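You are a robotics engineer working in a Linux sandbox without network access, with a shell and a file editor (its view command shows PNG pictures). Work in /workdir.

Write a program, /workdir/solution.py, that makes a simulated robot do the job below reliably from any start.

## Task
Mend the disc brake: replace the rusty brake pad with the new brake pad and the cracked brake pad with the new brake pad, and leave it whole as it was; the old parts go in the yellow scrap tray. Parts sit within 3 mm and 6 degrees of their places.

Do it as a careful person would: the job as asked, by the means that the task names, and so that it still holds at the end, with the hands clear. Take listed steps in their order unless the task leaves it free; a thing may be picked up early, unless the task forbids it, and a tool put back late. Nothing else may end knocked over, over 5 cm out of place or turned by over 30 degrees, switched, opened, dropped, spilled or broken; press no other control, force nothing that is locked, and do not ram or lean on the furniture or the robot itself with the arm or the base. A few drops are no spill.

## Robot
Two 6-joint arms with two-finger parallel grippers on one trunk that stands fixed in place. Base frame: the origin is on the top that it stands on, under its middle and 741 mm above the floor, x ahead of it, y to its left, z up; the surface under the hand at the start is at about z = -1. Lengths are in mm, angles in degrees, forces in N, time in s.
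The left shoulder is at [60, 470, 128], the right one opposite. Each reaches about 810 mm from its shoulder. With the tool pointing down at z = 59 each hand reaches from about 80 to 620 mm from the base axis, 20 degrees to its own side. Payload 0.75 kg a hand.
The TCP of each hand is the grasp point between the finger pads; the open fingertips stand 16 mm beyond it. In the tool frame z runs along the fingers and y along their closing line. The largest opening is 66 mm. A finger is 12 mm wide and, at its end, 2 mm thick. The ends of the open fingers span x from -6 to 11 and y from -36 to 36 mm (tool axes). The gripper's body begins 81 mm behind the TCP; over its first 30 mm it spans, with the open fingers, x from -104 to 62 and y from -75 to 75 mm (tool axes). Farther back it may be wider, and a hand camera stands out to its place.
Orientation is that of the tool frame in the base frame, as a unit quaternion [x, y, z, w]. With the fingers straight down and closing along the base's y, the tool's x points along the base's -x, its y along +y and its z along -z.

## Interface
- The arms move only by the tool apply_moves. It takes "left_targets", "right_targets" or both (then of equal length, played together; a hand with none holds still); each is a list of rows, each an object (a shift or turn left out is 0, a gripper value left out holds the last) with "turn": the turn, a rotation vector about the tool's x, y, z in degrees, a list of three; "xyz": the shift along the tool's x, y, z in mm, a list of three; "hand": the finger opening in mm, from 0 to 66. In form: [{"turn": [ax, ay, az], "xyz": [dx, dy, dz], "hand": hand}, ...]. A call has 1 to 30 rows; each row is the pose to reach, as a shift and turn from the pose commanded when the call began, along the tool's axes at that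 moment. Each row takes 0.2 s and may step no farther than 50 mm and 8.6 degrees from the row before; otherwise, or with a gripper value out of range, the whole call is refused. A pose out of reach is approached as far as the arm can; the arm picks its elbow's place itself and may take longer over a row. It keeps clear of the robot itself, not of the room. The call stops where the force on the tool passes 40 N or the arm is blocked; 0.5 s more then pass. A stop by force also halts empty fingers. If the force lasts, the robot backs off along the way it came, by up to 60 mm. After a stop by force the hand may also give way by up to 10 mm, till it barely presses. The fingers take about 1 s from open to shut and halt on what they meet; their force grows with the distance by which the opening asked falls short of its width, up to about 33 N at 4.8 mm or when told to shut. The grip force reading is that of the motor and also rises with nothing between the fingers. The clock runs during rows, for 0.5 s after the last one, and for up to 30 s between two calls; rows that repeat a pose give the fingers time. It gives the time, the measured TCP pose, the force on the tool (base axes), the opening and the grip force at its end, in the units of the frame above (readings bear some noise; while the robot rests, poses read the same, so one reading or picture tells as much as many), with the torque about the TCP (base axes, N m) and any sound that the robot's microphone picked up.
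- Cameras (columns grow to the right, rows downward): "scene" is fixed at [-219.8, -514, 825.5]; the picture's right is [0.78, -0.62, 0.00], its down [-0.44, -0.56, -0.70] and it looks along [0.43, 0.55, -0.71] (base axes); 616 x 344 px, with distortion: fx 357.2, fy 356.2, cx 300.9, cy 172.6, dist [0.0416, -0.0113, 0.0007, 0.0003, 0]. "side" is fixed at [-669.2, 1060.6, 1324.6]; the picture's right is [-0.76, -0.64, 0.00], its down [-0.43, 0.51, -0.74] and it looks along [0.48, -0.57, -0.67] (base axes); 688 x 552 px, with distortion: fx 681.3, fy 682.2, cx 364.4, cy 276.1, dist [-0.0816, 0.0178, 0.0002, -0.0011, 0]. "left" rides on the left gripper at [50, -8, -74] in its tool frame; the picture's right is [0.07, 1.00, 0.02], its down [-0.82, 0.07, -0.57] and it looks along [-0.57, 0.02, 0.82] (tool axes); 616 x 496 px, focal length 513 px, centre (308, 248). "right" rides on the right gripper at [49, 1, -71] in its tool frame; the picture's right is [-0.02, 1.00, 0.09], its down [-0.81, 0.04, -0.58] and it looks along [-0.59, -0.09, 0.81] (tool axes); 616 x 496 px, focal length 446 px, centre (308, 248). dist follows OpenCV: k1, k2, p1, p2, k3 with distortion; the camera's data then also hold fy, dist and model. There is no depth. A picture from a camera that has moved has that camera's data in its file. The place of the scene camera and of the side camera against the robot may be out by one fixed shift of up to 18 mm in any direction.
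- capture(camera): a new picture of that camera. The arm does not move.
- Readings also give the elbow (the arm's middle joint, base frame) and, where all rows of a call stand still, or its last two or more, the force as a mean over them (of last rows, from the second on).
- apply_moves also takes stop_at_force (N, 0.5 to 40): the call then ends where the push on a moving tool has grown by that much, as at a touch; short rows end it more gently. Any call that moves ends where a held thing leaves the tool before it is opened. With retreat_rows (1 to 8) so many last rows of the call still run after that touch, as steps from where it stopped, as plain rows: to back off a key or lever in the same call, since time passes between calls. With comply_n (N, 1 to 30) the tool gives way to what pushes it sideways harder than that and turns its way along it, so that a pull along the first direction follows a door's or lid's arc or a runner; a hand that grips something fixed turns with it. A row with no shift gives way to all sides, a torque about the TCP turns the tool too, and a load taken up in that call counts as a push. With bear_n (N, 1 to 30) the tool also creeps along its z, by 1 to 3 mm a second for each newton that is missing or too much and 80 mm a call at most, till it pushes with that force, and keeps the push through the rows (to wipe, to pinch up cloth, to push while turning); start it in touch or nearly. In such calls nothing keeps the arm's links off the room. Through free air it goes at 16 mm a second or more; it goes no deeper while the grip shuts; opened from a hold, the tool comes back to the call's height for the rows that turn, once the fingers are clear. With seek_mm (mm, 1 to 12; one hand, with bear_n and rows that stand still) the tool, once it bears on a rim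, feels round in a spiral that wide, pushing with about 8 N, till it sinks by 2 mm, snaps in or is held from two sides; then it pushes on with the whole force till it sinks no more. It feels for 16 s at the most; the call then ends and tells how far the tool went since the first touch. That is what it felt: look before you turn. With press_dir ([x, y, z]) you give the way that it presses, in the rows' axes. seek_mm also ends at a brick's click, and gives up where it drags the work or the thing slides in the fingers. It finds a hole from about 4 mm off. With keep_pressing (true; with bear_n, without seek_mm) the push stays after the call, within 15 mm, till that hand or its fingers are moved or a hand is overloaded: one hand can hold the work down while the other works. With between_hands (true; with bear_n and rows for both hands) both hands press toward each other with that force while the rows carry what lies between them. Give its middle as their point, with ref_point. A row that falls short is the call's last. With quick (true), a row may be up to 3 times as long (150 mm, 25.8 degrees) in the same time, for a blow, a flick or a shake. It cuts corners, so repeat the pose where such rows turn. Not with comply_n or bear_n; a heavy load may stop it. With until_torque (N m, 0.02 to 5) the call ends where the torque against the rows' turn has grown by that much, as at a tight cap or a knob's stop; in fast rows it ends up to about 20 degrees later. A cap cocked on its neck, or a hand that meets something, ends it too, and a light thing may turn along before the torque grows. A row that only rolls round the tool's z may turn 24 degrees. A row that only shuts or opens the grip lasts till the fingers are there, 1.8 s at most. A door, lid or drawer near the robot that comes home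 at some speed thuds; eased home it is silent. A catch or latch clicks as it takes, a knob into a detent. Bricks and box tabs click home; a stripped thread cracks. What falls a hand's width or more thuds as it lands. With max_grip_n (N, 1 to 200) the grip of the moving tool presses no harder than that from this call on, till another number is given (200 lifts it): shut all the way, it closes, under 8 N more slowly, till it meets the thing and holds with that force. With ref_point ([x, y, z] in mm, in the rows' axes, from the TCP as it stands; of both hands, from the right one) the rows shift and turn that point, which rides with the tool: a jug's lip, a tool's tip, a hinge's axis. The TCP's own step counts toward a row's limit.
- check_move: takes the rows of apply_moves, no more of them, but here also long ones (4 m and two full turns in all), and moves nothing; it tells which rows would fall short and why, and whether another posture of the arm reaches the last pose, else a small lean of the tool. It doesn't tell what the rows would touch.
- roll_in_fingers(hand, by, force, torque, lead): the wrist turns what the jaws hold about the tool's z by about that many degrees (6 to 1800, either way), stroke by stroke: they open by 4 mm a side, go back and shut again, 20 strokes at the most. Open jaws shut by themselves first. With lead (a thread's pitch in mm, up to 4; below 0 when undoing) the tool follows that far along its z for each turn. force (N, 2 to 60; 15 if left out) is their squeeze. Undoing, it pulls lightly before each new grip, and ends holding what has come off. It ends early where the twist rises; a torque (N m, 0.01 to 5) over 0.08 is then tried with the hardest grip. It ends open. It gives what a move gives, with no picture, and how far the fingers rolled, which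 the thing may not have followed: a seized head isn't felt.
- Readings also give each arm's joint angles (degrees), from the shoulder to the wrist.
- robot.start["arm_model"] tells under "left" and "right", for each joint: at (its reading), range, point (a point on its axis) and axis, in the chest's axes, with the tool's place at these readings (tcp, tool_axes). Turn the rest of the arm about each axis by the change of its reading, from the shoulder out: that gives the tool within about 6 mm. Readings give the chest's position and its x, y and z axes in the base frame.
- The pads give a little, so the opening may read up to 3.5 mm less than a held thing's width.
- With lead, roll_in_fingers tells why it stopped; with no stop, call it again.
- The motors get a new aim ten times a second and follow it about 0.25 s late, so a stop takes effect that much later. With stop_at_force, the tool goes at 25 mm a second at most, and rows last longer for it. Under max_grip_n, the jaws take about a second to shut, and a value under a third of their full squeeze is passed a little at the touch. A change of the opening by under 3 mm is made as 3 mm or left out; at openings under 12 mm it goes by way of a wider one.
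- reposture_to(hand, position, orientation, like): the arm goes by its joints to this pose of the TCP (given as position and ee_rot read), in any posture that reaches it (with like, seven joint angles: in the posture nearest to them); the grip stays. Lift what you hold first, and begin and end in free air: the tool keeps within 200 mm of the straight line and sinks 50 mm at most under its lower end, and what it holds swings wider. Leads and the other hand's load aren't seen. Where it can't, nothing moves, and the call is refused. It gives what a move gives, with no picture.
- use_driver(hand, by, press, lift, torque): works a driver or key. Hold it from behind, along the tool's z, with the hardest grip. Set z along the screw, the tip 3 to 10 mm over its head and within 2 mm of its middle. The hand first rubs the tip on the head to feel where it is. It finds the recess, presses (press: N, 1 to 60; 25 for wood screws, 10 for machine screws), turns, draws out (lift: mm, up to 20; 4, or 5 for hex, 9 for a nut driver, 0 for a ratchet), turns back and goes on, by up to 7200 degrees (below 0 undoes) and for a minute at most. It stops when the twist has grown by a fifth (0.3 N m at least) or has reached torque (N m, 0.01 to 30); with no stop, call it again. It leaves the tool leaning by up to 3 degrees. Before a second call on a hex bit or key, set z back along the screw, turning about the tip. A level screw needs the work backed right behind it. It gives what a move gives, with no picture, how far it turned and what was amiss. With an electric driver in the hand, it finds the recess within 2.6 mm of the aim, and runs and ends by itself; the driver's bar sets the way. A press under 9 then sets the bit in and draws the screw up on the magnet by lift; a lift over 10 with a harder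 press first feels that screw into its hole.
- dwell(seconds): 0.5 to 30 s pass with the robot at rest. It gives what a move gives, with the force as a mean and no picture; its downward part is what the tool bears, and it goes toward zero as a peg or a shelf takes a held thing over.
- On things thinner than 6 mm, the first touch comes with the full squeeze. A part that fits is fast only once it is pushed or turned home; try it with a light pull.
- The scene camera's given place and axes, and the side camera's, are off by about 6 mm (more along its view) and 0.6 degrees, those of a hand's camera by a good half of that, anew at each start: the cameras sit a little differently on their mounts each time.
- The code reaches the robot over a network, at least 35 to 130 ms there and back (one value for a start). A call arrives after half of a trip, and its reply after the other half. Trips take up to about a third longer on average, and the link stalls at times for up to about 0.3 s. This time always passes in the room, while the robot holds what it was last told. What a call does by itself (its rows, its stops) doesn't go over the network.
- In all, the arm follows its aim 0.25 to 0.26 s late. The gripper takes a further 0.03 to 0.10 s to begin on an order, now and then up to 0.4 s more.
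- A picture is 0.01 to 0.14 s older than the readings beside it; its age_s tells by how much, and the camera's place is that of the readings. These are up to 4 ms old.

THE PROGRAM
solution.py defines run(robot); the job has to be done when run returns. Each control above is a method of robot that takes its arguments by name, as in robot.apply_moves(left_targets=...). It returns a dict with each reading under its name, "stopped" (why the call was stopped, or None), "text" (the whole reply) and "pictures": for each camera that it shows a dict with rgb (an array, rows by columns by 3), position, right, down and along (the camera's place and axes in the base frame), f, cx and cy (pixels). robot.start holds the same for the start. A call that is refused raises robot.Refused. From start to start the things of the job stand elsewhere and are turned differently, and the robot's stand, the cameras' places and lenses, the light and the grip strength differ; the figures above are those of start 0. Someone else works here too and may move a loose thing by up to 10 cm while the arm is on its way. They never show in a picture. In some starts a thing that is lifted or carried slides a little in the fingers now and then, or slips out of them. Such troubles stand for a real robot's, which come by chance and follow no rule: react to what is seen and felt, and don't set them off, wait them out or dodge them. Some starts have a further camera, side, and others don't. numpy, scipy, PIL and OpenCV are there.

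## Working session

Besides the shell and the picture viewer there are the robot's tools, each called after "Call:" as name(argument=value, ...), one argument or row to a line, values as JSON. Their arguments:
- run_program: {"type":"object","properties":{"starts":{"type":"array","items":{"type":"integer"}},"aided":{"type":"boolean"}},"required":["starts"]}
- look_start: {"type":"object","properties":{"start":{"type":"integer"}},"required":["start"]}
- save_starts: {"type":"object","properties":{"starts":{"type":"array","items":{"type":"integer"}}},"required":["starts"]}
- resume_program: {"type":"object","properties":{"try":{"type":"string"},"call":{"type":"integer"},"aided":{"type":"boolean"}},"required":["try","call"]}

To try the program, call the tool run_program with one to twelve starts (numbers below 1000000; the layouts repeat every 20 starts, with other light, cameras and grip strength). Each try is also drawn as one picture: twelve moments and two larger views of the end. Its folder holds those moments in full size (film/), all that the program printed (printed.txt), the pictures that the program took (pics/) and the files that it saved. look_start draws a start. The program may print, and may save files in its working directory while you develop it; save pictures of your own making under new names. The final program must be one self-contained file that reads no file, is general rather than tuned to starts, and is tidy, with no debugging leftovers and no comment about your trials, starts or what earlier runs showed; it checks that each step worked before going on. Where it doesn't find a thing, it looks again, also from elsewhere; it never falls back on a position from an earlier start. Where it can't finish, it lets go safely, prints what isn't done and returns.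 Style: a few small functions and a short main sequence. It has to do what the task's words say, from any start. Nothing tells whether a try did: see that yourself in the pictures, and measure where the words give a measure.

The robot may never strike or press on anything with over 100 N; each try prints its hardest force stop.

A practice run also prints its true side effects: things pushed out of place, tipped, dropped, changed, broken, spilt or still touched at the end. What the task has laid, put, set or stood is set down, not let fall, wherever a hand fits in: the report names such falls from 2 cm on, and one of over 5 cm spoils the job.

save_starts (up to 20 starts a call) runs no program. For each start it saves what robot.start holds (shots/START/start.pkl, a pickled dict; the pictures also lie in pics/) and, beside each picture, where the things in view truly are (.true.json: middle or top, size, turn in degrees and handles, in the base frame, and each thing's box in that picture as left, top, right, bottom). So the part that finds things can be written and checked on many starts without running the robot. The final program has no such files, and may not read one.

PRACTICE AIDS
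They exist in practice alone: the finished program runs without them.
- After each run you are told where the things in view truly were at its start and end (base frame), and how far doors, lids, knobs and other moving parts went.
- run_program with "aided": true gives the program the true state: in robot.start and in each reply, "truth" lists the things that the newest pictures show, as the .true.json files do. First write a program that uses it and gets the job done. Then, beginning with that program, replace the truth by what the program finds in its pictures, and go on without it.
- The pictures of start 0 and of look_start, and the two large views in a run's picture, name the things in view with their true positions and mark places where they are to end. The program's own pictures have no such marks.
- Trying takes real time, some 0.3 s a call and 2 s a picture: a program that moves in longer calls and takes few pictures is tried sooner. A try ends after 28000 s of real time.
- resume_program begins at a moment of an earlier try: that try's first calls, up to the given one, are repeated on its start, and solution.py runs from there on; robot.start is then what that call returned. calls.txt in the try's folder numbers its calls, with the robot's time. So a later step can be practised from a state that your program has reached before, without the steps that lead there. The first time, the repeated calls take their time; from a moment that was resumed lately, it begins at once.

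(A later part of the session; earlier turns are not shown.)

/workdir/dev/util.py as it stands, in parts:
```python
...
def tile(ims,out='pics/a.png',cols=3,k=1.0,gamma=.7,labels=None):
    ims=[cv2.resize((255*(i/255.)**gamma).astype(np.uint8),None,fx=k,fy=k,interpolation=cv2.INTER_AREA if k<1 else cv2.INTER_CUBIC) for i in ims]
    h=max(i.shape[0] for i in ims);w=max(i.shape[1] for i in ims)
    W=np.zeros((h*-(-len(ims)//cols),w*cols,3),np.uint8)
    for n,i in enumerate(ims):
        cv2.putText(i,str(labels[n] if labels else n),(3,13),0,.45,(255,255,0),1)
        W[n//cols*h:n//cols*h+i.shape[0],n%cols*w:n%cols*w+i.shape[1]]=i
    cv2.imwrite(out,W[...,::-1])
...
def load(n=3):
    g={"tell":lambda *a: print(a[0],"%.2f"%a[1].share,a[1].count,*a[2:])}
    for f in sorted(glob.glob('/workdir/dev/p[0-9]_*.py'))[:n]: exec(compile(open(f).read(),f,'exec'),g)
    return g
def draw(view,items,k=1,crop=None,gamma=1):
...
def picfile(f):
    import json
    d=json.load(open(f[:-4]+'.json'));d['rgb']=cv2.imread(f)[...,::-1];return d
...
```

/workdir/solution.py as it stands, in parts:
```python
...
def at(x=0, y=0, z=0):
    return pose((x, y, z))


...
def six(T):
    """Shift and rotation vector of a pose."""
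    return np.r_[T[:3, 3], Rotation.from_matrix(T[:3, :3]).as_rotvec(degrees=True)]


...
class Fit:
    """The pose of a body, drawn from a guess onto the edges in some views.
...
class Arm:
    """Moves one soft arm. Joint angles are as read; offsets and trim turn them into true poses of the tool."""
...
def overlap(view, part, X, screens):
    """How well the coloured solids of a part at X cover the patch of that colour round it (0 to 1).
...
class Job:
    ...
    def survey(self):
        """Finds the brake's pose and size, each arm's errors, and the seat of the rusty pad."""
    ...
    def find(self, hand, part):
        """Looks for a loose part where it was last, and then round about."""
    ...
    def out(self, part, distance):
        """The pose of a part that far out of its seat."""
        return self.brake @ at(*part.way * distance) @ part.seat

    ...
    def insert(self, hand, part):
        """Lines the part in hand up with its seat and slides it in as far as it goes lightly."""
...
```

```bash
cd /workdir && cat > dev/replay.py <<'E'
import sys,pickle,json,glob,types; sys.path[:0]=['/workdir','/workdir/dev']
import solution as S
from solution import *
from util import picfile,draw,tile
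np.set_printoptions(precision=1,suppress=True,linewidth=200)
S.time.sleep=lambda t:None
class Bot:
    def __init__(s,run,st):
        s.start=pickle.load(open(f'shots/{st}/start.pkl','rb'))
        s.fs=[f for f in sorted(glob.glob(f'runs/{run}_start{st}/pics/*.png')) if '/000_' not in f]
    def skip(s,n): s.fs=[f for f in s.fs if int(f.split('/')[-1].split('_')[0])>=n]
    def capture(s,camera):
        f=s.fs.pop(0); assert camera in f,(camera,f); s.last=f
        return {'pictures':{camera:picfile(f)}}
Arm.travel=lambda *a,**k:None
def make(run,st):
    bot=Bot(run,st); job=Job(bot); job.survey(); return bot,job
E
cat > /tmp/r.py <<'E'
import sys; sys.path.insert(0,'/workdir/dev')
from replay import *
bot,job=make('061',193)
print(six(job.brake),job.table)
for p in (job.cover,job.pin,*job.old): p.seated=False
job.cover.pose=at(400,-500,0); job.pin.pose=at(400,-380,0)
job.new[0].pose,job.new[0].seated=job.out(job.new[0],0),True
bot.skip(417)
ims=[];m0=S.merit;state={'in':False}
c0=Job.confirm
def merit(fit,part,doubt=0.0):
    m=m0(fit,part,doubt); state['last']=fit,m; return m
S.merit=merit
s0=Fit.search
def search(self,*a,**k):
    r=s0(self,*a,**k)
    if len(self.views)>1: print('   both',six(r.pose),'score %.0f share %.2f count %d'%(r.score,r.share,r.count))
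    return r
Fit.search=search
def confirm(self,hand,part,fit):
    print('cand',six(fit.pose),'merit %.0f share %.2f count %d'%(m0(fit,part,1),fit.share,fit.count))
    ims.append(draw(fit.views[0],[(fit.parts,fit.pose,fit.screens)]))
    r=c0(self,hand,part,fit); f,m=state['last']
    print(' ->',r,bot.last[-14:],six(f.pose),'merit %.0f share %.2f count %d fill %.2f'%(m,f.share,f.count,overlap(f.views[0],part,f.pose,f.screens)))
    ims.append(draw(f.views[0],[(f.parts,f.pose,f.screens)]))
    return r
Job.confirm=confirm
try: job.find(job.right,job.new[1]); print(six(job.new[1].pose))
except Exception as e: print(repr(e))
tile(ims[::2]+ims[1::2],cols=len(ims)//2,k=.7)
E
sleep 20; time python3 /tmp/r.py
```

```text
[312.8  47.8 129.3   0.    0.   12.2] -6.993265570150413
cand [ 332.6 -212.5   38.6   -1.     2.1   11.9] merit 102 share 0.67 count 420
   both [ 328.6 -216.8   42.9    0.2    1.1    5.4] score 227 share 0.60 count 845
   both [ 293.6 -220.6   43.4   -2.1   -1.5 -175.4] score 195 share 0.50 count 956
   both [ 328.6 -216.8   42.7    0.2    1.2    5.3] score 216 share 0.60 count 845
 -> False /419_right.png [ 328.5 -217.1   42.6    1.2    1.5    4. ] merit 0 share 0.66 count 429 fill 0.38
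cand [ 335.7 -208.6   36.3    0.4   -1.7   18.1] merit 109 share 0.70 count 501
   both [ 327.6 -217.1   47.5   -2.3    2.5   10.6] score 177 share 0.50 count 1032
   both [ 302.5 -218.2   31.6    7.9    3.1 -165.6] score 251 share 0.50 count 1179
   both [ 328.5 -219.2   49.9   -3.7    1.8    3.9] score 154 share 0.50 count 1037
 -> False /421_right.png [ 302.6 -216.8   31.5    9.3   -0.3 -167.5] merit 0 share 0.48 count 467 fill 0.37
cand [329.5 -88.1  26.5 -42.2 -91.6  48.9] merit 92 share 0.74 count 505
   both [330.9 -87.2  25.3 -48.  -95.8  42.6] score 381 share 0.65 count 1019
   both [ 339.4 -114.8    4.7   97.4  -44.8  -82.6] score 345 share 0.73 count 876
   both [353.8 -82.5  25.8  97.9  78.5  94.9] score 343 share 0.60 count 1036
 -> True /424_right.png [329.8 -87.2  24.7 -49.8 -95.7  44.3] merit 61 share 0.62 count 403 fill 0.78
[329.9 -87.3  24.9 -49.8 -95.7  44.3]
real	1m5.768s
user	1m8.047s
sys	0m0.556s
```

View /workdir/pics/a.png

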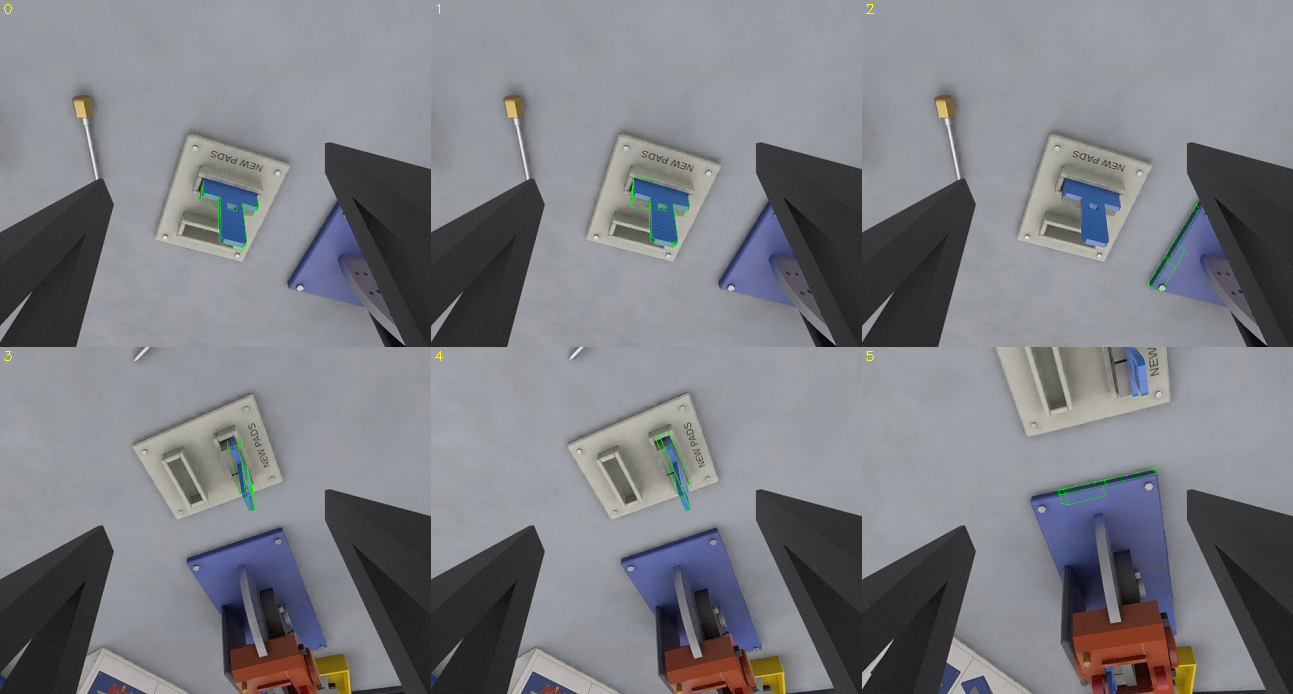

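```bash
cd /workdir && cmp solution.py runs/061_start199/solution.py && cmp solution.py runs/058_start170/solution.py && echo "solution.py is the version that ran all 40 tries"
```

```text
solution.py is the version that ran all 40 tries
```

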